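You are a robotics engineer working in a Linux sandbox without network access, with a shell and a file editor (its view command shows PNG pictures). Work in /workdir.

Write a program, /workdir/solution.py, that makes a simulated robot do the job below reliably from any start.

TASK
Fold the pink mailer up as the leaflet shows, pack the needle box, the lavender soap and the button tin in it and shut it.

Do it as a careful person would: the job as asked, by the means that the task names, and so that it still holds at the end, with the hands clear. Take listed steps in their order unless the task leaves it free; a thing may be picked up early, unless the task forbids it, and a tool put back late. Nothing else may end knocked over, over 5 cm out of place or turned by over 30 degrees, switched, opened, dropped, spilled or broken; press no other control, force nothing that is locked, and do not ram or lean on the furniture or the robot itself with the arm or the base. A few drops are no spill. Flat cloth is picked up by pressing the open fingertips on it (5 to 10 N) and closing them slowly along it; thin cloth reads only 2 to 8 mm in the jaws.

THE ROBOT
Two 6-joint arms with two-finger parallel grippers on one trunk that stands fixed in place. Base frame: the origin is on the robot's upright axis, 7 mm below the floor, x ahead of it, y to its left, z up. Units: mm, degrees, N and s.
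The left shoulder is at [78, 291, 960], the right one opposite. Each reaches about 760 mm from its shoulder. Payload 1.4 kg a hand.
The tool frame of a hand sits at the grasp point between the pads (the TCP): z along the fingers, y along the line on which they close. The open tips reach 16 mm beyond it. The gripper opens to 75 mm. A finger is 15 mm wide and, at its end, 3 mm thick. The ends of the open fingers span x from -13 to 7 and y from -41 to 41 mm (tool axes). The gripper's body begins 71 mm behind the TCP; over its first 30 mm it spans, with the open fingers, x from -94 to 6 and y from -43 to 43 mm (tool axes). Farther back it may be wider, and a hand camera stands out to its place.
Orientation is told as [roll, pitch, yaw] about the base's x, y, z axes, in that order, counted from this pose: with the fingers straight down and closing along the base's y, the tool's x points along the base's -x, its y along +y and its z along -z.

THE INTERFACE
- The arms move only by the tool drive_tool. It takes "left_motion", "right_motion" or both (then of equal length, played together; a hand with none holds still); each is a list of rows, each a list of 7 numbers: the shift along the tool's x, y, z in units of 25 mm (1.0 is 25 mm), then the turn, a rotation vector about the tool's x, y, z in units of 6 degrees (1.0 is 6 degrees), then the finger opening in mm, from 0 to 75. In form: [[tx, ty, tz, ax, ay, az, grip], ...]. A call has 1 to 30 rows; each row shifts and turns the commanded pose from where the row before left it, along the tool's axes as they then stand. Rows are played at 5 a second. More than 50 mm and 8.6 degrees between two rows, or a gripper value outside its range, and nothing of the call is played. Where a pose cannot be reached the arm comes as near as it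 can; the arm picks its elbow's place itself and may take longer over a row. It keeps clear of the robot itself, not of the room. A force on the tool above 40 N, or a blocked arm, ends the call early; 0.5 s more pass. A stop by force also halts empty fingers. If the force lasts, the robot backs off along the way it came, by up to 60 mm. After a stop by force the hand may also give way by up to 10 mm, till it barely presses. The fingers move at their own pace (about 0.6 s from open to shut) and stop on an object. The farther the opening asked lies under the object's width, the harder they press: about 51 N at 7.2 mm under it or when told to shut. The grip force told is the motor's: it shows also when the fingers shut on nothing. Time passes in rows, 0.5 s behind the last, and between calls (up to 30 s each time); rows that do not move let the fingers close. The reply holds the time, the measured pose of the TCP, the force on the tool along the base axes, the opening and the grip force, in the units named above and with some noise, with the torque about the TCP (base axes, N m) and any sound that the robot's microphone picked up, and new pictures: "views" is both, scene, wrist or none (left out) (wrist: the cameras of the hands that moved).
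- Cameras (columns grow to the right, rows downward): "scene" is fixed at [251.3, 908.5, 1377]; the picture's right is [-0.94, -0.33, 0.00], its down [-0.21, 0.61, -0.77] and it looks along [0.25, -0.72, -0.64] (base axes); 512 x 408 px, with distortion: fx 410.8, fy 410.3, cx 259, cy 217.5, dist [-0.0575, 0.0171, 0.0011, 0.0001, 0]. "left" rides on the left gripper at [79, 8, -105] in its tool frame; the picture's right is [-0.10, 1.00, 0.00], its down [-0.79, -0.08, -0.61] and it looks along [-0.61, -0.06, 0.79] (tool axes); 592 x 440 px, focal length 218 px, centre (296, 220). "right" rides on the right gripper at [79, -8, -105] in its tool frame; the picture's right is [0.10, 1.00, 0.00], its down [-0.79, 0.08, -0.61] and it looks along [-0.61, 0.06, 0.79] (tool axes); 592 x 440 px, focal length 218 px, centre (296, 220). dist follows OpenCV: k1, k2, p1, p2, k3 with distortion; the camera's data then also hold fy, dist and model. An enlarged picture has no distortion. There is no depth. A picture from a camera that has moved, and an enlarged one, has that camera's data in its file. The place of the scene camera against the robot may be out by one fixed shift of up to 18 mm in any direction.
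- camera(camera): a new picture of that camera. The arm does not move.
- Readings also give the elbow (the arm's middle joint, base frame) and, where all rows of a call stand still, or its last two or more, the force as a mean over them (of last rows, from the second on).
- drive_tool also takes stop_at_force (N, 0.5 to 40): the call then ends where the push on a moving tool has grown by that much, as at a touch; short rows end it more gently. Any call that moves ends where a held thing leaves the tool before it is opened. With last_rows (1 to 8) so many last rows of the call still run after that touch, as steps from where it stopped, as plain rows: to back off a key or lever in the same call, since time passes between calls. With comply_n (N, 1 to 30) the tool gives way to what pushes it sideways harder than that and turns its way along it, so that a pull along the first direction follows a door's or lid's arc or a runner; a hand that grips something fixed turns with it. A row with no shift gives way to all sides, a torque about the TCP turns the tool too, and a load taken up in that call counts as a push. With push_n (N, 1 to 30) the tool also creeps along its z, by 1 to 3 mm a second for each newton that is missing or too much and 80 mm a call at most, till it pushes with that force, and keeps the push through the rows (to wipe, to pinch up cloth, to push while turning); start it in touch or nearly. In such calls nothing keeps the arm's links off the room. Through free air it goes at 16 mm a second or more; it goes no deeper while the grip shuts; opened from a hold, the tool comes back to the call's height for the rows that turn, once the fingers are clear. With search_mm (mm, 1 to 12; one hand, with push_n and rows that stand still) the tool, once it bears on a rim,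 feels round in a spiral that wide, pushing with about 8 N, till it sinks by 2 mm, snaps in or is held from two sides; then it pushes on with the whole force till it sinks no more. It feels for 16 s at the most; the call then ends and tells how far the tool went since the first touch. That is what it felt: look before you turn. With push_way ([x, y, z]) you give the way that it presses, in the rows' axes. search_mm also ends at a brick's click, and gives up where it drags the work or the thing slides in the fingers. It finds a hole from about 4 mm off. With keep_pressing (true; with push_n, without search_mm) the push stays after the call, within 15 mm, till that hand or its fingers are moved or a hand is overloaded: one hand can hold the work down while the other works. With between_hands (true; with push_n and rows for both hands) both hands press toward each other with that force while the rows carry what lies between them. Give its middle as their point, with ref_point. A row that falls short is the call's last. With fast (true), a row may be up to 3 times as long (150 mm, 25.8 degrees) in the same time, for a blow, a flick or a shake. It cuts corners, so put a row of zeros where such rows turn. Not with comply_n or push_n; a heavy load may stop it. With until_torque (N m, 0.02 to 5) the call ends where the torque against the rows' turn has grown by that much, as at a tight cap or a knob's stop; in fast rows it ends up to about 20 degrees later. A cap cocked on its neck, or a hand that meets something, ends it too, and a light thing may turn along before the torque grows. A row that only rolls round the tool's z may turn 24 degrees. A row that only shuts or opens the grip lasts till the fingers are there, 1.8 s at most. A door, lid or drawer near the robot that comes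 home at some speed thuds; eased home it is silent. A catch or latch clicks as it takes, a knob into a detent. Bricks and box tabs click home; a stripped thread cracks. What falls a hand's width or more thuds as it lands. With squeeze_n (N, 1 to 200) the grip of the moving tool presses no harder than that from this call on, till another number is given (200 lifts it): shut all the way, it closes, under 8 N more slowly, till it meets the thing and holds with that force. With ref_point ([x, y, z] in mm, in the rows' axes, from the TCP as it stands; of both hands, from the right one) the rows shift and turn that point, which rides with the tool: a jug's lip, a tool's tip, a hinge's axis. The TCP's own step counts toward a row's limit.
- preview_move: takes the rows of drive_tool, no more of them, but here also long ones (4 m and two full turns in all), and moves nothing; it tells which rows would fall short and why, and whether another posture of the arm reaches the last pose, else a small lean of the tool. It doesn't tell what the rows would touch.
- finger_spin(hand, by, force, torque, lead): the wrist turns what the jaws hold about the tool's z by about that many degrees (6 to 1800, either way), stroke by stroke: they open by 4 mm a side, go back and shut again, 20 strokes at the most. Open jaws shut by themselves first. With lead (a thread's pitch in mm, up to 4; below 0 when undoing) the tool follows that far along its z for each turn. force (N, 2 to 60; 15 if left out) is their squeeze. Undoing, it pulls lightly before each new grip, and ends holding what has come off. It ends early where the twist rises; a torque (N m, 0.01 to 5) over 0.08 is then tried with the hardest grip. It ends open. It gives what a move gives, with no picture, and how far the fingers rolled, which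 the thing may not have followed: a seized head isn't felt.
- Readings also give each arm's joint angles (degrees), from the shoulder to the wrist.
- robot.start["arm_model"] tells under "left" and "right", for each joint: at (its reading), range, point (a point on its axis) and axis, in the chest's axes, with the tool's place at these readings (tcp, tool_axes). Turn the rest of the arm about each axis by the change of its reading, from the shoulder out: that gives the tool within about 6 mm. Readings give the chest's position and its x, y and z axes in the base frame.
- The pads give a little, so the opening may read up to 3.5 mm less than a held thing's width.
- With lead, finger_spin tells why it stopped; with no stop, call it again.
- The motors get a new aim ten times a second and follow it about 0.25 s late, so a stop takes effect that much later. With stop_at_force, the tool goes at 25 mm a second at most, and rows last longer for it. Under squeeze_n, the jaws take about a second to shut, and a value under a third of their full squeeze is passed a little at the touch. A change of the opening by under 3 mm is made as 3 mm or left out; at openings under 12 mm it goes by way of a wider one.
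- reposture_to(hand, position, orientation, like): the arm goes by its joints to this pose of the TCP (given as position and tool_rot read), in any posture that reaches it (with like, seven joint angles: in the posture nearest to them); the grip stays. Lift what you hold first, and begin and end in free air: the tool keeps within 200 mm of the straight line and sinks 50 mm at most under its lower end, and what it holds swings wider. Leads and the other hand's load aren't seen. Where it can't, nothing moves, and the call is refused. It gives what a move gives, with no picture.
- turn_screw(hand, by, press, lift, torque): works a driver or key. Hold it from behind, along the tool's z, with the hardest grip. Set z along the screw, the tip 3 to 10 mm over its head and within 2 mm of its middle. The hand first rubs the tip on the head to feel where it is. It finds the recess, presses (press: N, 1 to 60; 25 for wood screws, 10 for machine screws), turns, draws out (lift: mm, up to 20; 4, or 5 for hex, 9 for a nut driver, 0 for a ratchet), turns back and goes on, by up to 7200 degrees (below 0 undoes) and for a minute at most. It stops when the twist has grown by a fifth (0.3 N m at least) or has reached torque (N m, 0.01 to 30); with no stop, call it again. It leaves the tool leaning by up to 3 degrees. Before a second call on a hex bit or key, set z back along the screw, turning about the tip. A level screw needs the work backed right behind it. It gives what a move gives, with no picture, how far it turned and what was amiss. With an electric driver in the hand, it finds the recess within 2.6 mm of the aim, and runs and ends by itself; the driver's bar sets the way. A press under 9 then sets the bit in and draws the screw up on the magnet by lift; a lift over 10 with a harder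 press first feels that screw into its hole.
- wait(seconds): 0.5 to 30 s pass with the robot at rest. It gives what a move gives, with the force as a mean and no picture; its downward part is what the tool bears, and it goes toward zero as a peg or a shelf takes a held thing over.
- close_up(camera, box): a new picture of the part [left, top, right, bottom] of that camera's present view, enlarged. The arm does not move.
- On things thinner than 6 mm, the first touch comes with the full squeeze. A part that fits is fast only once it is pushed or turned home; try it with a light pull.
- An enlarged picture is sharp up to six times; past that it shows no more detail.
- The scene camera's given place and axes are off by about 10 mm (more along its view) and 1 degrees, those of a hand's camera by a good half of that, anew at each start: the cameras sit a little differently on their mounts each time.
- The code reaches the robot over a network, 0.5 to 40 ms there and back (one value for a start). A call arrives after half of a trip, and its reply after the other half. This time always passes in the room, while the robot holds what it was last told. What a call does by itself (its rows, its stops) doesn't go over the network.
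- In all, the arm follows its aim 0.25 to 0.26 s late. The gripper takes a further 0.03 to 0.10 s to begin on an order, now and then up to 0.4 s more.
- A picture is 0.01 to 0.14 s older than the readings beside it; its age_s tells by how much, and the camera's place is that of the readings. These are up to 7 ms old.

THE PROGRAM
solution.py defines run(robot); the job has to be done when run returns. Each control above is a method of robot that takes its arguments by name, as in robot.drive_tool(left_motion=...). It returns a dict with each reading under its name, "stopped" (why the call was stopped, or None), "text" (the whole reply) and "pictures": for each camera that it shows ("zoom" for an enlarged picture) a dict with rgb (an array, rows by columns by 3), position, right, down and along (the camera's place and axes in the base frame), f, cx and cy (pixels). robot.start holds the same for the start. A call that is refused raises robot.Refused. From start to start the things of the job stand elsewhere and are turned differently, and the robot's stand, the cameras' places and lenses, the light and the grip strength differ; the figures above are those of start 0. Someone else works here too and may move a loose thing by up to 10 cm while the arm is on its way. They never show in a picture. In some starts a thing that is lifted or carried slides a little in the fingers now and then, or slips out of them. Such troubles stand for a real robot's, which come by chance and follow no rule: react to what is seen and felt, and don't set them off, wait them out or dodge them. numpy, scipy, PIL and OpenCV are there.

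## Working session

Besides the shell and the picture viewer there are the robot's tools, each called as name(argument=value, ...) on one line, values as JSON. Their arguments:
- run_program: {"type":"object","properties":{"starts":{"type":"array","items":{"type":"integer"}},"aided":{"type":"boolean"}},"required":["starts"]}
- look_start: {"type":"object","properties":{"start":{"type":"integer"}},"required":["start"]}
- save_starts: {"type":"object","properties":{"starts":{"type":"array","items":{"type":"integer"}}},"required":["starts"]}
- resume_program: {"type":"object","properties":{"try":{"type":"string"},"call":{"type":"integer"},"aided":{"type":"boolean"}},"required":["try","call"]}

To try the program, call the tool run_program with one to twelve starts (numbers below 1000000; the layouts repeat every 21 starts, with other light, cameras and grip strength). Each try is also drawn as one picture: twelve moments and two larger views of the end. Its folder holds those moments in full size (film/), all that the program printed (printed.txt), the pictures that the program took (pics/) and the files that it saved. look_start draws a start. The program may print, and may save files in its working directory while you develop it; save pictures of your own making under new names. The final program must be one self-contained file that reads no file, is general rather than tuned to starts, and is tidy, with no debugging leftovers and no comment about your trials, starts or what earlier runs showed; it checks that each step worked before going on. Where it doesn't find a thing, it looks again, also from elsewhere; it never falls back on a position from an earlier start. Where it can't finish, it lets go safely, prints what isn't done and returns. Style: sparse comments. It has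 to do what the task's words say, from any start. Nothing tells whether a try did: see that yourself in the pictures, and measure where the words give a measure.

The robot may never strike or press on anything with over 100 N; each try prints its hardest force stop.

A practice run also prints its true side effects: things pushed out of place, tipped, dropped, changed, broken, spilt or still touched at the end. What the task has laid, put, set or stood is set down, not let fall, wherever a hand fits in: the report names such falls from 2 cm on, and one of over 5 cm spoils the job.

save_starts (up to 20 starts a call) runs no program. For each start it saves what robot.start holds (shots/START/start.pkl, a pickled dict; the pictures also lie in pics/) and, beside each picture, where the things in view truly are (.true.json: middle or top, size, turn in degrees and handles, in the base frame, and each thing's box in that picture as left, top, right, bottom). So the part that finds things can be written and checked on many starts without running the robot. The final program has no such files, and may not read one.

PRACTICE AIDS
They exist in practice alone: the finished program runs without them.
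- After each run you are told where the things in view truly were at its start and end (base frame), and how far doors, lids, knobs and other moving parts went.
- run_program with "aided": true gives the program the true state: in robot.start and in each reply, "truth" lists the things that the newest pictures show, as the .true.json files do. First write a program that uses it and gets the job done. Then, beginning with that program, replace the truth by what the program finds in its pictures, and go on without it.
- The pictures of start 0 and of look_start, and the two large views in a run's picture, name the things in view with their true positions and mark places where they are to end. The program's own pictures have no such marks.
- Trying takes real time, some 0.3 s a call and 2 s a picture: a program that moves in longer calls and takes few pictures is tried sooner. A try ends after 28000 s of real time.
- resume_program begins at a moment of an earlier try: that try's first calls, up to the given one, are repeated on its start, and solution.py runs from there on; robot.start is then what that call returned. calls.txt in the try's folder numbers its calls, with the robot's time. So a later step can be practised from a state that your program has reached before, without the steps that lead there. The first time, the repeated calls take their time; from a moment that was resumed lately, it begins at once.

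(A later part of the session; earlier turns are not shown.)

```bash
cd /workdir; cat > src/10_base.py <<'E'
"""Fold the pink mailer, pack the three things in it and shut it.

Lengths are in mm, angles in degrees, forces in N. The mailer's own axes are u (along its
length), v (from the front wall to the lid) and w (up), counted from the middle of its floor.
"""
import itertools

import cv2
import numpy as np
from scipy import ndimage
from scipy.spatial.transform import Rotation


class Trouble(Exception):
    """A step did not work."""


def vec(*values):
    return np.array(values, float)


X, Y, Z = np.eye(3)
DOWN = np.diag([-1.0, 1.0, -1.0])


def cos(angle):
    return np.cos(np.radians(angle))


def sin(angle):
    return np.sin(np.radians(angle))


def unit(v):
    return v / max(np.linalg.norm(v), 1e-9)


def heading(angle):
    return vec(cos(angle), sin(angle), 0)


def bearing(v):
    return np.degrees(np.arctan2(v[1], v[0]))


def wrap(angle):
    return (angle + 180) % 360 - 180


def turn(vector):
    """The matrix of a rotation vector."""
    return cv2.Rodrigues(np.radians(np.asarray(vector, float)))[0]


def turn_of(matrix):
    return Rotation.from_matrix(matrix).as_rotvec(degrees=True)


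def cross(a, b):
    return vec(a[1] * b[2] - a[2] * b[1], a[2] * b[0] - a[0] * b[2], a[0] * b[1] - a[1] * b[0])


def attitude(fingers, camera_side):
    """Tool axes with the fingers along one way and the camera toward another."""
    z = unit(fingers)
    x = unit(camera_side - z * (camera_side @ z))
    return np.stack([x, cross(z, x), z], 1)


# ---------------------------------------------------------------- kinematics

SHOULDER = {'left': vec(60, 300, 960), 'right': vec(60, -300, 960)}
UPPER_ARM, FOREARM, WRIST = 264.0, np.hypot(60, 245), 74.0
TIP = vec(-2, 0, 16)
WRIST_TO_TIP = vec(44, 0, 166.5) + TIP
JOINT_LOW = vec(-148, -88, 2, -88, -88, -118)
JOINT_HIGH = vec(148, 118, 175, 88, 88, 118)


def chain(side, q):
    """The fingertips' place, the tool's axes and each joint's (point, axis)."""
    axes = turn(Z * q[0])
    point = SHOULDER[side] + 20 * axes[:, 0]
    joints = [(SHOULDER[side], Z)]
    for angle, link in zip(q[1:4], (UPPER_ARM * Z, vec(-60, 0, 245), WRIST * Z)):
        joints.append((point, axes[:, 1]))
        axes = axes @ turn(Y * angle)
        point = point + axes @ link
    joints.append((point, -axes[:, 0]))
    axes = axes @ turn(-X * q[4]) @ turn(Z * q[5])
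    joints.append((point, axes[:, 2]))
    return point + axes @ WRIST_TO_TIP, axes, joints


def solve(side, tip, axes):
    """Joint angles for a pose, and the degrees left to the nearest limit (below 0: out of reach)."""
    wrist = tip - axes @ WRIST_TO_TIP - SHOULDER[side]
    swing = bearing(wrist)
    out, fingers = heading(swing), axes[:, 2]
    pitch = np.arctan2(fingers @ out, fingers[2]) % (2 * np.pi)
    r, h = wrist @ out - 20 - WRIST * np.sin(pitch), wrist[2] - WRIST * np.cos(pitch)
    stretch = (r * r + h * h - UPPER_ARM ** 2 - FOREARM ** 2) / (2 * UPPER_ARM * FOREARM)
    bend = np.arccos(min(max(stretch, -1), 1))
    lift = np.arctan2(r, h) - np.arctan2(FOREARM * np.sin(bend), UPPER_ARM + FOREARM * np.cos(bend))
    elbow = bend + np.arctan2(60, 245)
    x0 = out * np.cos(pitch) - Z * np.sin(pitch)
    roll = np.arctan2(axes[:, 0] @ cross(fingers, x0), axes[:, 0] @ x0)
    sway = np.arcsin(min(max(fingers @ heading(swing + 90), -1), 1))
    q = np.degrees([np.radians(swing), lift, elbow, pitch - lift - elbow, sway, roll])
    slack = np.degrees(bend) - 12 - 100 * max(stretch - 1, 0)
    return q, min((q - JOINT_LOW).min(), (JOINT_HIGH - q).min(), slack)


def lever_arms(side, q):
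    """Each joint's torque (N m) per newton at the fingertips."""
    tip, _, joints = chain(side, q)
    return np.array([cross(axis, tip - point) for point, axis in joints]) / 1000


E
cat > src/20_arm.py <<'E'
# ---------------------------------------------------------------- arms

STIFFNESS = vec(80, 80, 80, 10, 10, 10)
TYPICAL_LAG = vec(0.35, 1.3, 0.8, 0.55, 0.75, 0.6)
TIP_MARKS = np.array([[3.0, -38.7, 14.5], [3.0, 38.7, 14.5]])


class Arm:
    """One arm. Its poses are true poses of the fingertips: joint offsets and friction are made up for."""

    def __init__(self, side, reply):
        self.side = side
        self.offsets = np.zeros(6)
        self.mount = np.zeros(6)
        self.lag, self.sag = TYPICAL_LAG.copy(), np.zeros(6)
        self.read(reply)
        self.grip = self.width
        self.restart()

    def read(self, reply):
        axes = Rotation.from_euler('xyz', reply[self.side + '_tool_rot'], degrees=True).as_matrix() @ DOWN
        self.reading = np.array(reply[self.side + '_position'], float) + axes @ TIP, axes
        self.q = solve(self.side, *self.reading)[0]
        self.felt = np.array(reply[self.side + '_contact_force'], float)
        self.width = float(reply[self.side + '_width'])

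    def restart(self):
        self.command = self.reading
        self.aim = self.pose
        self.push, self.way, self.trim = np.zeros(3), np.zeros(6), np.zeros(6)

    @property
    def pose(self):
        return chain(self.side, self.q + self.offsets)[:2]

    @property
    def tip(self):
        return self.pose[0]

    def joints_for(self, tip, axes):
        q, slack = solve(self.side, tip, axes)
        q = q - self.offsets
        return q, min(slack + 2, (q - JOINT_LOW).min(), (JOINT_HIGH - q).min())

    def slack(self, tip, axes):
        return self.joints_for(tip, axes)[1]

    def plan(self, path):
        """One state for each row along waypoints that may name at, axes, push, grip, step and rows."""
        (tip, axes), push, grip, way, trim = self.aim, self.push, self.grip, self.way, self.trim
        last, command, states = self.joints_for(tip, axes)[0], self.command, []
        for point in path:
            shift, swing = point.get('at', tip) - tip, turn_of(axes.T @ point.get('axes', axes))
            more, grip = point.get('push', push) - push, point.get('grip', grip)
            count = int(np.ceil(max(point.get('rows', 1), np.linalg.norm(shift) / point.get('step', 25),
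                                    np.linalg.norm(swing) / 6)))
            for _ in range(count):
                tip, axes, push = tip + shift / count, axes @ turn(swing / count), push + more / count
                q, slack = self.joints_for(tip, axes)
                way = np.clip(way + (q - last) / 0.12, -1, 1)
                trim, last = trim * np.exp(-abs(q - last) / 2), q
                give = np.degrees(lever_arms(self.side, q) @ push / STIFFNESS)
                target = q + self.lag * way + self.sag + trim + give
                if slack < 0:
                    raise Trouble(f'the {self.side} hand does not reach {tip.round()}')
                target = np.clip(target, np.maximum(JOINT_LOW + 0.7, [-180, -180, 20, -180, -180, -180]),
                                 JOINT_HIGH - 0.7)
                for row, command in rows_between(command, chain(self.side, target)[:2]):
                    states.append(dict(row=row + [float(grip)], command=command, aim=(tip, axes),
                                       push=push, grip=grip, way=way, trim=trim))
        return states

    def adopt(self, state):
        for name in ('command', 'aim', 'push', 'grip', 'way', 'trim'):
            setattr(self, name, state[name])

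    def nudge(self):
        """Lean on the joints that stuck short of the aim."""
        error = self.joints_for(*self.aim)[0] - self.q
        off = abs(error) > vec(0.08, 0.08, 0.1, 0.15, 0.2, 0.5)
        leaning = np.sign(error) * self.way > 0.9
        self.trim = np.where(off, np.where(leaning, np.clip(self.trim + 0.7 * error, -1, 1), 0), self.trim)
        self.way = np.where(off, np.sign(error), self.way)


def rows_between(start, end):
    tcp, axes = start[0] - start[1] @ TIP, start[1]
    shift, swing = end[0] - end[1] @ TIP - tcp, turn_of(axes.T @ end[1])
    count = int(max(np.linalg.norm(shift) / 49, np.linalg.norm(swing) / 8.4)) + 1
    for _ in range(count):
        row = [*(axes.T @ shift / count / 25).tolist(), *(swing / count / 6).tolist()]
        tcp, axes = tcp + shift / count, axes @ turn(swing / count)
        yield row, (tcp + axes @ TIP, axes)


class Rig:
    """The robot: both arms and the cameras."""

    def __init__(self, robot):
        self.robot = robot
        self.left, self.right = self.arms = Arm('left', robot.start), Arm('right', robot.start)
        self.scene_mount = np.zeros(6)
        self.reply = robot.start

    def other(self, arm):
        return self.right if arm is self.left else self.left

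    def take(self, reply):
        self.reply = reply
        for arm in self.arms:
            arm.read(reply)

    def move(self, arm, *path, **options):
        self.move_together({arm: path}, **options)

    def move_together(self, paths, **options):
        plans = {arm: arm.plan(path) for arm, path in paths.items()}
        length = max(len(plan) for plan in plans.values())
        for plan in plans.values():
            plan += [dict(plan[-1], row=[0.0] * 6 + plan[-1]['row'][6:])] * (length - len(plan))
        for first in range(0, length, 30):
            motion = {arm.side + '_motion': [state['row'] for state in plan[first:first + 30]]
                      for arm, plan in plans.items()}
            self.take(self.robot.drive_tool(**motion, **options))
            for arm, plan in plans.items():
                arm.adopt(plan[first:first + 30][-1])
            if self.reply['stopped']:
                for arm in plans:
                    arm.restart()
                raise Trouble(self.reply['stopped'])

    def settle(self, arm, within=1.2, tries=3):
        for _ in range(tries):
            if np.linalg.norm(arm.tip - arm.aim[0]) < within:
                return
            arm.nudge()
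            self.move(arm, {})

    def view(self, arm=None, box=None):
        """A new picture from a hand's camera, or else from the scene camera."""
        name = arm.side if arm else 'scene'
        if box is None:
            picture = self.robot.camera(camera=name)['pictures'][name]
        else:
            picture = self.robot.close_up(camera=name, box=[int(edge) for edge in box])['pictures']['zoom']
        return View(picture, self, arm)


E
cat > src/30_model.py <<'E'
# ---------------------------------------------------------------- the mailer's shape

CARD = 2.8
HALF_LENGTH, HALF_DEPTH, HEIGHT = 98.4, 56.5, 73.0


def both_halves(half):
    return half + [(-u, v) for u, v in reversed(half)]


def cut_blank():
    """The panels of the flat blank, parents first: name -> (parent, point on the crease, its axis, outline)."""
    ear = [(95, 60), (144.5, 60), (148.4, 64), (148.4, 111.7), (123.3, 125.8), (95, 127.5)]
    wing = [(87, 132.7), (98.8, 134.3), (109, 138), (118, 143.2), (130.5, 153.3), (142, 165.4),
            (152.3, 179.5), (152.3, 210.7), (87, 234)]
    panels = {
        'floor': (None, (0, 0), X, both_halves([(98.4, -56.5), (98.4, 56.5)])),
        'front': ('floor', (0, -56.5), -X, both_halves([(4, -119), (9.7, -124), (11.3, -129.3),
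                                                        (95, -129.3), (95, -56.5)])),
        'back': ('floor', (0, 56.5), X, both_halves([(95, 56.5), (95, 129.8)])),
        'lid': ('back', (0, 129.8), X, both_halves([(87, 129.8), (87, 239.4)])),
        'tuck': ('lid', (0, 239.4), X, both_halves([(83.3, 239.4), (83.3, 285), (82, 293), (76.5, 301.3),
                                                    (69.5, 305.9), (61, 307.5)])),
    }
    for s in (-1, 1):
        for name, parent, crease, outline in (
                ('front ear', 'front', 95, [(u, -v) for u, v in reversed(ear)]),
                ('back ear', 'back', 95, ear),
                ('wing', 'lid', 87, wing),
                ('outer', 'floor', 98.4, [(98.4, -58), (171.4, -58), (171.4, 58), (98.4, 58)]),
                ('top', ('outer', s), 171.4, [(171.4, -54), (178.2, -54), (178.2, 54), (171.4, 54)]),
                ('inner', ('top', s), 178.2, [(178.2, -53.7), (251, -50.8), (251, -41), (254.3, -39),
                                              (254.3, -21), (251, -19), (251, 19), (254.3, 21),
                                              (254.3, 39), (251, 41), (251, 50.8), (178.2, 53.7)])):
            panels[name, s] = (parent, (s * crease, 0), -s * Y, [(s * u, v) for u, v in outline[::s]])
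    return {name: (parent, vec(*pivot, 0), axis, np.array(outline, float))
            for name, (parent, pivot, axis, outline) in panels.items()}


PANELS = cut_blank()
NAMES = list(PANELS)
CREASES = NAMES[1:]


def edge_samples(spacing=5.0):
    """Points along the panels' outlines: panel number, place and outward way in the flat blank."""
    samples = []
    for number, (_, _, _, outline) in enumerate(PANELS.values()):
        for a, b in zip(outline, np.roll(outline, -1, 0)):
            count = int(np.linalg.norm(b - a) / spacing)
            along = unit(b - a)
            samples += [(number, *(a + (b - a) * (i + 0.5) / count), 0, along[1], -along[0], 0)
                        for i in range(count)]
    samples = np.array(samples)
    return samples[:, 0].astype(int), samples[:, 1:4], samples[:, 4:]


def panel_chart():
    """The flat blank at 2 px/mm, each panel drawn with its number."""
    chart = np.full((1400, 1400), 255, np.uint8)
    for number, (_, _, _, outline) in enumerate(PANELS.values()):
        cv2.fillPoly(chart, [np.round(outline * 2 + 700).astype(np.int32)], number)
    return chart


EDGE_PANEL, EDGE_POINT, EDGE_OUTWARD = edge_samples()
CHART = panel_chart()


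class Mailer:
    """Where the mailer is and how far each crease is folded."""

    def __init__(self, state):
        self.state = np.array(state, float)  # x, y, z, tilt about u, tilt about v, yaw, the creases

    @property
    def centre(self):
        return self.state[:3].copy()

    @property
    def yaw(self):
        return self.state[5]

    @property
    def axes(self):
        return turn(Z * self.yaw)

    def __getitem__(self, crease):
        return self.state[6 + CREASES.index(crease)]

    def __setitem__(self, crease, angle):
        self.state[6 + CREASES.index(crease)] = angle

    def folded(self, angles):
        copy = Mailer(self.state)
        for crease, angle in angles.items():
            copy[crease] = angle
        return copy

    def at(self, u, v, w):
        return self.centre + self.axes @ vec(u, v, w)

    def way(self, u, v, w=0):
        return self.axes @ vec(u, v, w)

    def local(self, point):
        return (point - self.centre) @ self.axes

    def placements(self):
        """For each panel, the turn and the shift that take it from the flat blank to its place."""
        turns, shifts = [self.axes @ turn([*self.state[3:5], 0])], [self.centre]
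        for name, angle in zip(CREASES, self.state[6:]):
            parent, pivot, axis, _ = PANELS[name]
            i, fold = NAMES.index(parent), turn(axis * angle)
            turns.append(turns[i] @ fold)
            shifts.append(shifts[i] + turns[i] @ (pivot - fold @ pivot))
        return np.array(turns), np.array(shifts)

    def on(self, panel, u, v, w=0):
        """Where a point of the flat blank is now, and its panel's axes."""
        turns, shifts = self.placements()
        i = NAMES.index(panel)
        return shifts[i] + turns[i] @ vec(u, v, w), turns[i]

    def cast(self, eye, rays):
        """How far along each ray each panel is met (inf where it is missed)."""
        reach = np.full((len(NAMES), len(rays)), np.inf)
        for number, (axes, shift) in enumerate(zip(*self.placements())):
            start, way = (eye - shift) @ axes, rays @ axes
            far = -start[2] / np.where(abs(way[:, 2]) < 1e-9, 1e-9, way[:, 2])
            spot = np.clip((start[:2] + way[:, :2] * far[:, None]) * 2 + 700.5, 0, 1399).astype(int)
            met = (far > 0) & (CHART[spot[:, 1], spot[:, 0]] == number)
            reach[number, met] = far[met]
        return reach


E
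cat > src/40_vision.py <<'E'
# ---------------------------------------------------------------- seeing

class View:
    """A picture with its camera."""

    def __init__(self, picture, rig, arm=None):
        self.arm, self.rig = arm, rig
        self.rgb = np.asarray(picture['rgb'])
        self.size = vec(self.rgb.shape[1], self.rgb.shape[0])
        self.f = vec(picture['f'], picture.get('fy', picture['f']))
        self.middle = vec(picture['cx'], picture['cy']) - 0.5
        if 'dist' in picture:
            lens = np.array([[self.f[0], 0, self.middle[0]], [0, self.f[1], self.middle[1]], [0, 0, 1]])
            self.rgb = cv2.undistort(self.rgb, lens, np.asarray(picture['dist'], float))
        axes = Rotation.from_matrix(np.array([picture[k] for k in ('right', 'down', 'along')]).T).as_matrix()
        self.told = np.array(picture['position'], float), axes
        self.postures = {each: each.q.copy() for each in rig.arms}
        if arm:
            if not hasattr(arm, 'camera'):
                tip, tool = arm.reading
                arm.camera = (self.told[0] - tip) @ tool, tool.T @ axes
            tool = axes @ arm.camera[1].T
            self.postures[arm] = solve(arm.side, self.told[0] - tool @ arm.camera[0], tool)[0]
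        red, green, blue = np.moveaxis(np.log(cv2.GaussianBlur(self.rgb.astype(np.float32), (0, 0), 0.8) + 4), 2, 0)
        self.tones = np.dstack([red + blue - 2 * green, red - blue, red])  # pinkness, warmth, brightness
        self.place()

    def place(self, slip=np.zeros(6)):
        """Work out the camera's true pose; slip is a further small shift and turn of it."""
        if self.arm:
            point, axes, _ = chain(self.arm.side, self.postures[self.arm] + self.arm.offsets)
            self.hand = point + slip[:3], turn(slip[3:]) @ axes
            self.eye = self.hand[0] + self.hand[1] @ (self.arm.camera[0] + self.arm.mount[:3])
            self.axes = self.hand[1] @ turn(self.arm.mount[3:]) @ self.arm.camera[1]
        else:
            mount = self.rig.scene_mount + slip * 0.3
            self.eye, self.axes = self.told[0] + mount[:3], turn(mount[3:]) @ self.told[1]

    def project(self, points):
        seen = (points - self.eye) @ self.axes
        return seen[..., :2] / np.maximum(seen[..., 2:], 1e-3) * self.f + self.middle

    def rays(self, pixels):
        flat = (np.asarray(pixels, float) - self.middle) / self.f
        return np.concatenate([flat, np.ones(flat.shape[:-1] + (1,))], -1) @ self.axes.T

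    def ground(self, pixels, height):
        rays = self.rays(pixels)
        return self.eye + rays * (height - self.eye[2]) / np.minimum(rays[..., 2:], -1e-3)

    def within(self, pixels, margin=2):
        return ((pixels >= margin) & (pixels <= self.size - 1 - margin)).all(-1)

    def sample(self, pixels):
        """The tones at a two-dimensional array of pixels."""
        pixels = np.clip(pixels, -9, 2000).astype(np.float32)
        return cv2.remap(self.tones, pixels[..., 0], pixels[..., 1], cv2.INTER_LINEAR,
                         borderMode=cv2.BORDER_REPLICATE)

    def clear(self, pixels):
        """Which pixels lie in the picture and are not covered by the robot's links."""
        rays = self.rays(pixels)
        rays /= np.linalg.norm(rays, axis=-1, keepdims=True)
        free = self.within(pixels)
        for arm, q in self.postures.items():
            if arm is not self.arm:
                joints = chain(arm.side, q + arm.offsets)[2]
                for (a, _), (b, _) in zip(joints[1:4], joints[2:5]):
                    for ball in np.linspace(a, b, 6) - self.eye:
                        ahead = rays @ ball
                        free &= (ahead < 0) | (ball @ ball - ahead ** 2 > 55 ** 2)
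        return free


def is_pink(tones):
    return (tones[..., 0] > 0.18) & (tones[..., 0] < 0.75) & (tones[..., 1] < 0.7) & (tones[..., 2] > 4.3)


def is_wood(tones):
    return (tones[..., 0] < 0.03) & (tones[..., 1] > 0.15) & (tones[..., 2] > 4.4)


def fingertips(view):
    """The pixels of the two open fingers' ends."""
    found = []
    for x, y in view.project(view.hand[0] + (TIP_MARKS - TIP) @ view.hand[1].T).astype(int):
        patch = view.rgb[y - 30:y + 45, x - 36:x + 36].max(2).astype(np.float32)
        patch = cv2.resize(cv2.GaussianBlur(patch, (0, 0), 0.6), None, fx=4, fy=4, interpolation=cv2.INTER_CUBIC)
        dark, light = np.percentile(patch[-60:], 10), np.median(patch[:150])
        labels = ndimage.label(ndimage.binary_opening(patch < (dark + light) / 2, np.ones((7, 7))))[0]
        if light < dark + 50 or not labels[-1].any():
            return None
        rows, columns = np.nonzero(labels == np.bincount(labels[-1][labels[-1] > 0]).argmax())
        end = rows <= rows.min() + 6
        found.append([(columns[end].mean() + 0.5) / 4 - 0.5 + x - 36, rows.min() / 4 - 0.5 + y - 30])
    return np.array(found)


def match_edges(view, mailer, reach):
    """Pair the mailer's outline with pink edges up to reach mm away: panel, flat point, pixel, normal."""
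    turns, shifts = mailer.placements()
    turns, shifts = turns[EDGE_PANEL], shifts[EDGE_PANEL]
    points = shifts + np.einsum('nij,nj->ni', turns, EDGE_POINT)
    outward, face = np.einsum('nij,nj->ni', turns, EDGE_OUTWARD), turns[:, :, 2]
    pixels = view.project(points)
    along = view.project(points + np.cross(face, outward)) - pixels
    normal = along[:, ::-1] * [1, -1] / (np.linalg.norm(along, axis=1, keepdims=True) + 1e-9)
    normal *= np.sign(((view.project(points + outward) - pixels) * normal).sum(1, keepdims=True))
    rim = CARD / 2 * np.sign(((view.project(points + face) - pixels) * normal).sum(1, keepdims=True))
    pixels = view.project(points + face * rim)
    depth = (points - view.eye) @ view.axes[:, 2]
    scale = view.f[0] / np.maximum(depth, 1)
    use = np.nonzero((depth > 30) & view.clear(pixels))[0]
    for gap in (1.0, 4.0):
        beside = pixels[use] + normal[use] * np.maximum(gap * scale[use, None], gap * 0.75)
        use = use[np.isinf(mailer.cast(view.eye, view.rays(beside))).all(0)]
    if not len(use):
        return use, np.zeros((0, 3)), np.zeros((0, 2)), np.zeros((0, 2)), use
    span = np.clip(reach * scale[use], 2.5, 70)
    steps = np.arange(-int(span.max()) - 4, int(span.max()) + 5)
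    line = pixels[use, None] + normal[use, None] * steps[:, None]
    tones = view.sample(line)
    level = tones[..., 0] - 0.12
    edge = ((level[:, 3:-4] > 0) & (level[:, 4:-3] <= 0) & is_pink(tones)[:, :-7] & is_wood(tones)[:, 7:]
            & (tones[:, 7:, 2] > tones[:, :-7, 2] - 0.6) & view.within(line)[:, 7:])
    away = np.where(edge, abs(steps[3:-4] + 0.5), np.inf)
    best, good = away.argmin(1) + 3, away.min(1) <= span
    before, after = level[good, best[good]], level[good, best[good] + 1]
    hit = use[good]
    found = pixels[hit] + normal[hit] * (steps[best[good]] + before / (before - after))[:, None]
    return EDGE_PANEL[hit], EDGE_POINT[hit] + Z * rim[hit], found, normal[hit], EDGE_PANEL[use]


def edge_errors(view, placements, match):
    panel, flat, found, normal, _ = match
    points = placements[1][panel] + np.einsum('nij,nj->ni', placements[0][panel], flat)
    return ((view.project(points) - found) * normal).sum(1)


def improve(errors, values, prior, spread, tolerance):
    """Robust Gauss-Newton steps on pixel errors, held to a prior; returns the values and their spread."""
    free = np.nonzero(spread)[0]
    base = errors(values)
    slope = np.stack([errors(values + 0.02 * np.eye(len(values))[i]) - base for i in free], 1) / 0.02
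    hold, step = np.diag(spread[free] ** -2.0), np.zeros(len(free))
    for _ in range(5):
        weight = 0.25 / (tolerance ** 2 + (base + slope @ step) ** 2)
        normal = slope.T @ (slope * weight[:, None]) + hold
        step = np.linalg.solve(normal, hold @ (prior - values)[free] - slope.T @ (base * weight))
    values, spread = values.copy(), spread.copy()
    values[free] += step
    spread[free] = np.sqrt(np.diag(np.linalg.inv(normal)))
    errors(values)
    return values, spread


def table_grid(height, cell):
    x, y = np.meshgrid(np.arange(0, 1000, cell), np.arange(-750, 850, cell), indexing='ij')
    return np.dstack([x, y, np.full(x.shape, height)]).astype(float)


def find_blank(views, height, cell=8):
    """Search the whole table for the flat blank; returns it and the share of it that was seen."""
    grid = table_grid(height, cell)
    votes = np.zeros(grid.shape[:2], np.float32)
    for view in views:
        pixels = view.project(grid)
        tones = view.sample(pixels)
        votes += view.within(pixels) * (is_pink(tones).astype(np.float32) - is_wood(tones))
    half = 330 // cell
    votes = np.pad(np.clip(votes, -1, 1), half)
    around = np.dstack(np.meshgrid(*[np.arange(-half, half + 1) * cell] * 2, indexing='ij'))
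    best = (-np.inf, None)
    for yaw in range(-180, 180, 3):
        spot = np.clip(around @ turn(Z * yaw)[:2, :2] * 2 + 700, 0, 1399).astype(int)
        shape = CHART[spot[..., 1], spot[..., 0]] < 255
        pattern = 2.0 * shape - ndimage.binary_dilation(shape, iterations=3)
        _, score, _, (j, i) = cv2.minMaxLoc(cv2.matchTemplate(votes, pattern.astype(np.float32), cv2.TM_CCORR))
        if score / abs(pattern).sum() > best[0]:
            best = score / abs(pattern).sum(), Mailer([*grid[i, j], 0, 0, yaw] + [0] * len(CREASES))
    return best[1], best[0]


def calibrate(rig, views, blank):
    """Fit the joints' offsets, the cameras' mounts and the flat blank's place to pictures of the blank."""
    marks = {}
    for arm in rig.arms:
        own = [view for view in views if view.arm is arm]
        seen = [tips for tips in map(fingertips, own) if tips is not None]
        if not seen:
            raise Trouble(f'the {arm.side} camera does not show its fingertips')
        marks[own[0]] = np.median(seen, 0)

    def apply(values):
        blank.state[:6], rig.scene_mount = values[:6], values[6:12]
        for arm, part in zip(rig.arms, values[12:].reshape(2, 2, 6)):
            arm.offsets, arm.mount = part
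        for view in views:
            view.place()

    def errors(values):
        apply(values)
        placements = blank.placements()
        tips = [(view.project(view.hand[0] + (TIP_MARKS - TIP) @ view.hand[1].T) - pixels).ravel()
                for view, pixels in marks.items()]
        return np.concatenate(tips * 150 + [edge_errors(view, placements, match) * min(1, 400 / view.f[0])
                                            for view, match in zip(views, matches)])

    prior = np.r_[blank.state[:6], np.zeros(30)]
    spread = np.r_[30, 30, 12, 0, 0, 5, [12] * 3, [1] * 3, ([0.6] * 3 + [1.2] * 2 + [2] + [4] * 3 + [0.5] * 3) * 2] / 3
    values = prior
    for reach in (0, 40, 40, 25, 25, 15, 10, 6, 6):
        matches = [match_edges(view, blank, reach) for view in views] if reach else []
        values = improve(errors, values, prior, spread, max(reach / 5, 1.5))[0]
    return np.median(abs(errors(values)[1200:])), sum(len(m[0]) for m in matches) / sum(len(m[4]) for m in matches)


def track(views, mailer, spread, reaches=(20, 12, 6, 4)):
    """Fit the mailer's state to some pictures, given how far each value may be off; returns the new spread."""
    size = len(mailer.state)

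    def errors(values):
        mailer.state = values[:size].copy()
        placements = mailer.placements()
        for i, slip in enumerate(values[size:].reshape(-1, 6)):
            if (slip != slips[i]).any():
                slips[i] = slip
                views[i].place(slip)
        return np.concatenate([edge_errors(view, placements, match) for view, match in zip(views, matches)])

    slips = np.zeros((len(views), 6))
    for view in views:
        view.place()
    values = prior = np.r_[mailer.state, slips.ravel()]
    spread = np.r_[spread, ([1.3] * 3 + [0.3] * 3) * len(views)]
    for reach in reaches:
        matches = [match_edges(view, mailer, reach) for view in views]
        values, left = improve(errors, values, prior, spread, max(reach / 5, 0.8))
    return left[:size]


E
cat > exp/dbg.py <<'E'
import pickle, os, time
np.set_printoptions(precision=1,suppress=True,linewidth=200)
TRUE={'front wall':'front','back wall':'back','lid':'lid','tuck flap':'tuck'}
for _n,_s in(('left',-1),('right',1)):
    for _a,_b in(('front ear','front ear'),('back ear','back ear'),('lid wing','wing'),('outer wall','outer'),('wall top','top'),('inner wall','inner')): TRUE[_n+' '+_a]=(_b,_s)
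def short(n): return n if isinstance(n,str) else ''.join(w[0] for w in n[0].split())+'-+'[n[1]>0]
def fmt(m): return f'{m.state[:3]} y{m.yaw:.1f} '+(f't{m.state[3:5]} ' if abs(m.state[3:5]).max()>.5 else '')+' '.join(f'{short(n)}={m[n]:.0f}' for n in CREASES if abs(m[n])>=1)
class Spy:
    def __init__(s,robot):
        s.robot=robot;s.start=robot.start;s.Refused=robot.Refused;s.n=0;s.T={};s.moved=0;s.note(robot.start)
    def note(s,r):
        for t in r.get('truth') or []: t['n']=s.n;s.T[TRUE.get(t['name'].replace('pink mailer ',''),t['name'])]=t
        for l in r['text'].split('\n'):
            if 'sound' in l or 'heard' in l: print('   ##',s.n,l)
        if r.get('stopped'): print('   ## STOP',s.n,r['stopped'])
    def __getattr__(s,k):
        def f(**kw):
            r=getattr(s.robot,k)(**kw);s.n+=1
            if k=='drive_tool': s.moved=s.n
            s.note(r);return r
        return f
    def true(s):
        m=s.T.get('pink mailer')
        if not m: return ''
        return 'T '+(f"{[int(c) for c in m['centre']]} y{m['yaw']:.0f} "+(f"t{m['tilt']} " if m['tilt'] else '') if m['n']>=s.moved else '')+' '.join(f"{short(n)}={s.T[n]['now']:.0f}" for n in CREASES if n in s.T and s.T[n]['n']>=s.moved and abs(s.T[n]['now'])>=1)
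    def mailer(s):
        m=s.T['pink mailer'];return Mailer([*m['centre'],0,0,m['yaw']]+[s.T[n]['now'] if n in s.T else 0 for n in CREASES])
def overlay(view,m,name=None,reach=6):
    im=np.ascontiguousarray(view.rgb[...,::-1]).copy()
    tu,sh=m.placements();P=sh[EDGE_PANEL]+np.einsum('nij,nj->ni',tu[EDGE_PANEL],EDGE_POINT)
    vis=(m.cast(view.eye,P-view.eye).min(0)>.985)&((P-view.eye)@view.axes[:,2]>10)
    for p in view.project(P[vis]):
        if abs(p).max()<3000: cv2.circle(im,(int(round(p[0])),int(round(p[1]))),1,(255,0,0),-1)
    for p in match_edges(view,m,reach)[2]: im[int(round(p[1]))%im.shape[0],int(round(p[0]))%im.shape[1]]=(0,255,0)
    if name: cv2.imwrite(name,im)
    return im
E
cat > build.sh <<'E'
#!/bin/bash
cd /workdir; cat src/*.py exp/dbg.py > /tmp/l.py
if [ -z "$1" ]; then cat src/*.py > solution.py; else cat /tmp/l.py "$@" > solution.py; fi
python3 -m py_compile solution.py
E
chmod +x build.sh; ./build.sh; python3 - <<'E'
exec(open('/tmp/l.py').read())
import sys;sys.path.insert(0,'/workdir');from topv import truth
class R: pass
for s in range(20):
    r=R();r.start=pickle.load(open(f'/workdir/shots/{s}/start.pkl','rb'));g=Rig(r);P=r.start['pictures']
    t=time.time();vs=[View(P['scene'],g),View(P['left'],g,g.left),View(P['right'],g,g.right)]
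    m,sc=find_blank(vs,742);T=truth(s)['pink mailer'];print(s,m.centre-T['centre'],wrap(m.yaw-T['yaw']),round(sc,2),round(time.time()-t,1),end=' | ')
E
```

```text
0 [  0. -39.  -6.] -1.0 0.77 0.1 | 1 [ 1. -4. -8.] 1.0 0.85 0.1 | 2 [-24.  32.   7.] 3.0 0.77 0.1 | 3 [-38.   7.  10.] -1.0 0.78 0.1 | 4 [ 6.  5. -9.] -2.0 0.91 0.1 | 5 [33. -6.  2.] -1.0 0.8 0.1 | 6 [-7. -8. -1.] -1.0 0.89 0.1 | 7 [  4. -13.   2.] 0.0 0.75 0.1 | 8 [  8. -17.  -5.] 0.0 0.81 0.1 | 9 [-14.  21.  10.] 1.0 0.75 0.1 | 10 [-22.  11.   5.] 1.0 0.79 0.1 | 11 [-3. 24.  6.] -2.0 0.8 0.1 | 12 [ 7. 13. -4.] 1.0 0.78 0.1 | 13 [-3.  1. -9.] 0.0 0.86 0.1 | 14 [13.  4. -3.] 0.0 0.88 0.1 | 15 [ 5. -4. -8.] -1.0 0.87 0.1 | 16 [ -1. -31.   9.] 0.0 0.78 0.1 | 17 [-1.  0.  1.] 0.0 0.65 0.1 | 18 [28. 30.  6.] 0.0 0.74 0.1 | 19 [-22.  -1.  -9.] 0.0 0.71 0.1 | 
```

```bash
cd /workdir; cat > src/50_survey.py <<'E'
# ---------------------------------------------------------------- getting to know the place

USUAL_TABLE = 742.0
PARKED = {'left': vec(25, 5, 95, 70, 0, 0), 'right': vec(-25, 5, 95, 70, 0, 0)}


def by_joints(arm, q):
    """Waypoints from the arm's aim to a posture, straight in its joints."""
    start = solve(arm.side, *arm.aim)[0]
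    count = int(abs((q - start) * [2, 2, 2, 1.2, 1.2, 1]).max() / 5.5) + 2
    return [dict(zip(('at', 'axes'), chain(arm.side, each)[:2]), step=40) for each in np.linspace(start, q, count)[1:]]


def lookouts(arm, target, count):
    """Postures, as unlike as can be, from which the hand's camera looks down on a target."""
    chance, found = np.random.default_rng(0), []
    swing = bearing(target - SHOULDER[arm.side])
    for q in chance.uniform([swing - 45, -10, 40, 0, -40, -95], [swing + 45, 60, 125, 82, 40, 95], (20000, 6)):
        tip, axes, joints = chain(arm.side, q)
        eye, gaze = tip + axes @ vec(81, 0, -121), axes @ vec(-0.4, 0, 0.92)
        if (gaze[2] < -0.6 and 130 < tip[2] - target[2] < 300 and 230 < min(tip[0], eye[0])
                and max(tip[0], eye[0], joints[4][0][0]) < 540 and eye[2] - target[2] > 200
                and tip[1] * np.sign(SHOULDER[arm.side][1]) > -120
                and np.linalg.norm(eye + gaze * (target[2] - eye[2]) / gaze[2] - target) < 90):
            found.append(q)
            if len(found) == 150:
                break
    chosen = found[:1]
    while len(chosen) < min(count, len(found)):
        gaps = np.linalg.norm((np.array(found)[:, None] - chosen) * [1.5, 1.5, 1, 1, 1, 0.5], axis=2)
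        chosen.append(found[gaps.min(1).argmax()])
    return sorted(chosen, key=lambda q: q[5])


def survey(rig):
    """Find the blank, and calibrate both arms and all cameras on it."""
    pictures = rig.robot.start['pictures']
    views = [View(pictures['scene'], rig)] + [View(pictures[arm.side], rig, arm) for arm in rig.arms]
    blank, seen = find_blank(views, USUAL_TABLE)
    rig.move_together({arm: by_joints(arm, PARKED[arm.side]) for arm in rig.arms})
    views = [rig.view()]
    for arm in rig.arms:
        ways, errors = [], []
        for q in lookouts(arm, blank.at(0, 60, 0), 9):
            rig.move(arm, *by_joints(arm, q), dict(rows=2))
            ways.append(arm.way)
            errors.append(arm.joints_for(*arm.aim)[0] - arm.q)
            views.append(rig.view(arm))
        arm.lag += (np.array(ways) * errors).sum(0) / (len(ways) + 1)
        arm.sag += np.sum(errors, 0) / (len(ways) + 3)
        rig.move(arm, *by_joints(arm, PARKED[arm.side]))
    print(calibrate(rig, views, blank))
    for arm in rig.arms:
        arm.aim = chain(arm.side, PARKED[arm.side] + arm.offsets)[:2]
    return blank, views


E
cat >> exp/dbg.py <<'E'
def save_state(rig,name,**more):
    n=rig.robot.n+getattr(rig,'n0',0)
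    pickle.dump(dict(arms=[dict(a.__dict__) for a in rig.arms],scene=rig.scene_mount,n=n,more=more),open(name+'.state','wb'));print('== state',name,'call',n)
def load_state(rig,path):
    d=pickle.load(open(path,'rb'));rig.scene_mount=d['scene'];rig.n0=d['n']
    for a,s in zip(rig.arms,d['arms']): a.__dict__.update(s)
    return d['more']
def save_views(views,name):
    pickle.dump([{**{k:x for k,x in v.__dict__.items() if k not in('rig','tones')},'arm':v.arm and v.arm.side,'postures':{a.side:q for a,q in v.postures.items()}} for v in views],open(name,'wb'))
def load_views(rig,name):
    out=[]
    for d in pickle.load(open(name,'rb')):
        v=View(dict(rgb=d['rgb'],f=1,cx=0,cy=0,right=X,down=Y,along=Z,position=Z),rig);v.__dict__.update(d)
        v.arm=d['arm'] and getattr(rig,d['arm']);v.postures={getattr(rig,s):q for s,q in d['postures'].items()};v.place();out.append(v)
    return out
def show(rig,arm,m,tag=''):
    print(rig.robot.n,tag,arm.side[0],m.local(arm.tip),'e',(arm.tip-arm.aim[0])@m.axes,'F',arm.felt@m.axes,f'w{arm.width:.1f}' if arm.width>.3 else '',rig.robot.true())
E
cat > exp/e5.py <<'E'
def run(robot):
    rig=Rig(Spy(robot));m,views=survey(rig);print(fmt(m),rig.robot.T['pink mailer']['centre'])
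    for a in rig.arms: print(a.offsets.round(2).tolist(),a.mount,a.lag.round(2).tolist(),a.sag.round(2).tolist())
    print(rig.scene_mount)
    save_state(rig,'cal',m=m.state);save_views(views,'cal.views')
    for a,s in((rig.left,-1),(rig.right,1)):
        for uv,tilt,roll in(((60*s,0),20,0),((60*s,0),35,0),((60*s,0),30,90),((0,-90),0,0),((0,-90),30,-90),((200*s,0),0,90),((200*s,0),0,0)):
            P=m.at(*uv,1.4);o=heading(bearing(P-SHOULDER[a.side]));R=attitude(o*sin(tilt)-Z*cos(tilt),-o)@turn(Z*roll)
            if a.slack(P+30*Z,R)<0: continue
            rig.move(a,dict(grip=0),*by_joints(a,solve(a.side,P+30*Z,R)[0]),dict(at=P,step=8),dict(push=-3*Z,rows=2));show(rig,a,m,(tilt,roll))
            rig.move(a,dict(at=P+30*Z,push=0*Z))
        rig.move(a,dict(at=P+80*Z),*by_joints(a,PARKED[a.side]))
E
./build.sh exp/e5.py
```

```text
(no output)
```

run_program(starts=[19], aided=true)

```text
start 19: the program ran to its end; ended at 239 s after 78 calls; force stops 0; side effects: none; picture: runs/008_start19/film.png
truly, at the start (base frame, mm): pink mailer middle [446.0, 123.0, 751.0], turned -93.0 degrees; needle box middle [478.0, -289.0, 766.0], turned 49.0 degrees; pink mailer inside top [450.0, 123.0, 753.0], turned -93.0 degrees; lavender soap middle [411.0, -222.0, 766.0], turned 40.0 degrees; button tin middle [545.0, -357.0, 766.0], turned 45.0 degrees; pink mailer right front ear middle [349.0, 8.0, 751.0], turned to -0.0 degrees (shut 90.0, open 0.0); pink mailer front wall middle [353.0, 128.0, 751.0], turned to 0.0 degrees (shut 90.0, open 0.0); pink mailer right outer wall middle [439.0, -11.0, 751.0], turned to -0.0 degrees (shut 90.0, open 0.0); pink mailer left front ear middle [360.0, 248.0, 751.0], turned to -0.0 degrees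 (shut 90.0, open 0.0); pink mailer right wall top middle [438.0, -51.0, 751.0], turned to 0.0 degrees (shut 90.0, open 0.0); pink mailer right inner wall middle [436.0, -90.0, 751.0], turned to 0.0 degrees (shut 90.0, open 0.0); pink mailer left outer wall middle [452.0, 258.0, 751.0], turned to -0.0 degrees (shut 90.0, open 0.0); pink mailer right back ear middle [532.0, -1.0, 751.0], turned to 0.0 degrees (shut 90.0, open 0.0); pink mailer back wall middle [539.0, 119.0, 751.0], turned to -0.0 degrees (shut 90.0, open 0.0); pink mailer left wall top middle [454.0, 298.0, 751.0], turned to 0.0 degrees (shut 90.0, open 0.0); pink mailer left back ear middle [543.0, 239.0, 751.0], turned to 0.0 degrees (shut 90.0, open 0.0)
truly, at the end (base frame, mm): pink mailer middle [457.0, 121.0, 751.0], turned -93.0 degrees; needle box middle [478.0, -289.0, 766.0], turned 49.0 degrees; pink mailer inside top [461.0, 121.0, 753.0], turned -93.0 degrees; lavender soap middle [411.0, -222.0, 766.0], turned 40.0 degrees; button tin middle [545.0, -357.0, 766.0], turned 45.0 degrees; pink mailer left inner wall middle [468.0, 335.0, 751.0], turned to 0.0 degrees (shut 90.0, open 0.0); pink mailer left front ear middle [372.0, 246.0, 751.0], turned to 0.0 degrees (shut 90.0, open 0.0); narrow cream board middle [478.0, -289.0, 754.0], turned 45.0 degrees; pink mailer left wall top middle [466.0, 296.0, 751.0], turned to -0.0 degrees (shut 90.0, open 0.0); pink mailer left outer wall middle [464.0, 256.0, 751.0], turned to 0.0 degrees (shut 90.0, open 0.0); pink mailer left back ear middle [555.0, 236.0, 751.0], turned to 0.0 degrees (shut 90.0, open 0.0); pink mailer front wall middle [364.0, 126.0, 751.0], turned to 0.0 degrees (shut 90.0, open 0.0); pink mailer right inner wall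 middle [445.0, -93.0, 751.0], turned to 0.1 degrees (shut 90.0, open 0.0)
truly, parts that move: pink mailer right front ear turns from 90 (shut) to 0 (open) degrees: -0 at the start, -0 to -0 on the way, 0 at the end; pink mailer front wall turns from 90 (shut) to 0 (open) degrees: 0 at the start, 0 to 0 on the way, 0 at the end; pink mailer right outer wall turns from 90 (shut) to 0 (open) degrees: -0 at the start, -0 to -0 on the way, 0 at the end; pink mailer left front ear turns from 90 (shut) to 0 (open) degrees: -0 at the start, -0 to -0 on the way, 0 at the end; pink mailer right wall top turns from 90 (shut) to 0 (open) degrees: 0 at the start, -0.1 to 0 on the way, -0.1 at the end; pink mailer right inner wall turns from 90 (shut) to 0 (open) degrees: 0 at the start, 0 to 0.1 on the way, 0.1 at the end; pink mailer left outer wall turns from 90 (shut) to 0 (open) degrees: -0 at the start, -0 to -0 on the way, 0 at the end; pink mailer right back ear turns from 90 (shut) to 0 (open) degrees: 0 at the start, 0 to 0 on the way, 0 at the end
(np.float64(0.6454238757891549), 0.8298987707881417)
[450.7 118.4 749.2] y-93.0  [446.0, 123.0, 751.0]
[0.35, -0.11, 0.16, -1.66, -1.9, -1.52] [-7.2 -0.9  1.9 -0.3  0.2  0.2] [0.3, 1.16, 0.89, 0.63, 0.85, 0.58] [0.02, 0.19, -0.36, 0.02, -0.0, -0.04]
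[-1.4, 0.51, 0.1, 1.27, -0.87, 2.54] [-10.6   1.9   5.7  -0.3   0.8   0.2] [0.35, 1.26, 1.01, 0.86, 0.76, 0.51] [0.0, 0.12, -0.36, 0.11, -0.05, -0.03]
[14.7 11.3 -4.5  0.8 -1.3 -0.2]
== state cal call 44
45 (20, 0) l [-61.6  -4.    4.2] e [-1.6 -4.   2.8] F [-0.  -1.9  8.9]  T [446, 123, 751] y-93 
47 (35, 0) l [-61.   -1.3   5.7] e [-1.  -1.3  4.3] F [-1.  -3.8 13.2]  T [449, 122, 751] y-93 
49 (30, 90) l [-62.5  -2.9   2.1] e [-2.5 -2.9  0.7] F [ 0.2 -2.1  7.8]  T [452, 122, 751] y-93 
51 (0, 0) l [  0.  -92.6   2.5] e [ 0.  -2.6  1.1] F [0.7 1.7 7.8]  T [452, 122, 751] y-93 
53 (30, -90) l [  0.5 -93.3   1.8] e [ 0.5 -3.3  0.4] F [-1.1 -1.4 10.1]  T [455, 119, 751] y-93 
56 (0, 90) l [-201.6   -3.2    1.8] e [-1.6 -3.2  0.4] F [-0.1 -2.2  6.5]  T [455, 119, 751] y-93 
58 (0, 0) l [-200.8   -1.4    2. ] e [-0.8 -1.4  0.6] F [ 0.3 -1.   6.6]  T [455, 119, 751] y-93 
62 (20, 0) r [54.6 -4.6  5.3] e [-5.4 -4.6  3.9] F [-1.7  0.1  6.8]  T [455, 119, 751] y-93 
64 (35, 0) r [54.4 -4.3  7. ] e [-5.6 -4.3  5.6] F [ 1.1 -2.3  9.7]  T [456, 120, 751] y-93 
66 (30, 90) r [60.3 -2.6  2.2] e [ 0.3 -2.6  0.8] F [ 1.  -2.   7.7]  T [456, 120, 751] y-93 
70 (30, -90) r [  0.6 -91.9   5.6] e [ 0.6 -1.9  4.2] F [ 1.5 -0.4  7.4]  T [457, 121, 751] y-93 
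74 (0, 90) r [201.   -4.5   0.8] e [ 1.  -4.5 -0.6] F [ 1.3 -1.8  5.3]  T [457, 121, 751] y-93 
76 (0, 0) r [199.1  -4.3   1. ] e [-0.9 -4.3 -0.4] F [ 2.7 -3.3  5.4]  T [457, 121, 751] y-93
```

```bash
cd /workdir; cat > exp/off.py <<'E'
exec(open('/tmp/l.py').read())
import glob
class _R: pass
def offline(run,state='cal'):
    d=glob.glob(f'/workdir/runs/{run:03d}_*')[0]
    r=_R();r.start=pickle.load(open('/workdir/shots/0/start.pkl','rb'));rig=Rig(r)
    return rig,load_state(rig,f'{d}/{state}.state'),d
def grid(ims,cols,name='/workdir/v/a.png',scale=1):
    h=max(i.shape[0] for i in ims);w=max(i.shape[1] for i in ims);o=np.zeros((h*((len(ims)+cols-1)//cols),w*cols,3),np.uint8)
    for k,i in enumerate(ims): o[k//cols*h:k//cols*h+i.shape[0],k%cols*w:k%cols*w+i.shape[1]]=i
    cv2.imwrite(name,cv2.resize(o,None,fx=scale,fy=scale,interpolation=cv2.INTER_AREA))
E
python3 - <<'E'
exec(open('/workdir/exp/off.py').read())
rig,more,d=offline(8);m=Mailer(more['m']);vs=load_views(rig,d+'/cal.views')
ims=[]
for v in vs:
    e=edge_errors(v,m.placements(),match_edges(v,m,6));im=overlay(v,m)
    if v.arm:
        h=v.hand;m2=Mailer(m.state);track([v],m2,np.zeros(22),(6,6,4));e2=edge_errors(v,m.placements(),match_edges(v,m,6))
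        print(len(e),np.median(e).round(2),np.median(abs(e)).round(2),np.median(abs(e2)).round(2),v.hand[0]-h[0],turn_of(v.hand[1]@h[1].T),None if fingertips(v) is None else fingertips(v).ravel())
    ims.append(im)
grid([ims[i] for i in(1,4,7,11,14,17)],3)
E
```

```text
222 0.43 0.77 0.35 [-1.4 -2.3 -1.9] [ 0.3 -0.5  0.1] [232.4 199.2 358.3 187.5]
192 -0.24 0.74 0.22 [-1.8 -1.5  0.2] [ 0.1 -0.1  0.1] [232.5 199.  358.1 187. ]
216 0.93 0.94 0.33 [-1.8  0.6  0.9] [-0.  -0.3  0.4] [232.4 199.2 358.4 187.2]
194 -0.18 0.5 0.29 [-0.7 -0.7 -0.2] [ 0.1 -0.4 -0.1] [232.4 199.2 358.1 187.2]
223 0.16 0.45 0.21 [-1.8  1.3  1.3] [ 0.1 -0.   0.1] [201.9 168.5 358.3 187.2]
286 0.66 0.66 0.27 [-2.7  3.3  0.3] [-0.2 -0.3  0.1] [232.  199.2 358.3 187.2]
193 -0.73 0.83 0.24 [-1.1  2.4 -1.4] [-0.2 -0.2  0.2] [232.4 199.2 358.3 187.2]
170 0.18 0.35 0.14 [-0.6  0.8 -0.1] [ 0.  -0.1 -0.2] [232.4 198.2 358.2 187.5]
261 0.47 0.57 0.23 [-0.6  1.9  0.7] [-0.4 -0.2  0. ] None
231 -0.66 1.24 0.26 [ 2.2 -2.8 -1.7] [0.2 0.2 0.1] [228.2 186.8 358.2 197.2]
293 -0.17 0.51 0.16 [ 0.6 -0.9 -1.1] [0.1 0.1 0.1] [228.2 186.8 358.1 197. ]
305 0.39 0.8 0.31 [ 0.7 -1.7 -0.4] [ 0.6 -0.   0.2] [228.2 186.8 357.9 196.5]
285 0.65 0.77 0.38 [ 1.  -2.9 -0.5] [ 0.3 -0.1  0.1] [228.3 186.8 391.3 192.8]
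192 -0.15 0.64 0.3 [-1.1 -1.8 -1.6] [-0.  -0.2  0.2] [228.2 186.8 358.2 196.8]
258 0.55 0.61 0.29 [-1.7 -2.4  0.4] [ 0.3 -0.4  0. ] [227.9 186.8 358.3 197. ]
289 0.34 0.52 0.19 [-0.8 -0.1 -0.3] [ 0.4 -0.   0. ] [228.1 186.8 358.1 197.2]
222 0.33 0.45 0.27 [-0.5 -0.1 -0.5] [-0.1 -0.3 -0.3] [228.1 187.  358.1 197.2]
240 0.12 0.9 0.34 [-1.7  1.9 -0. ] [-0.1 -0.1 -0. ] [228.1 186.8 358.1 197.2]
```

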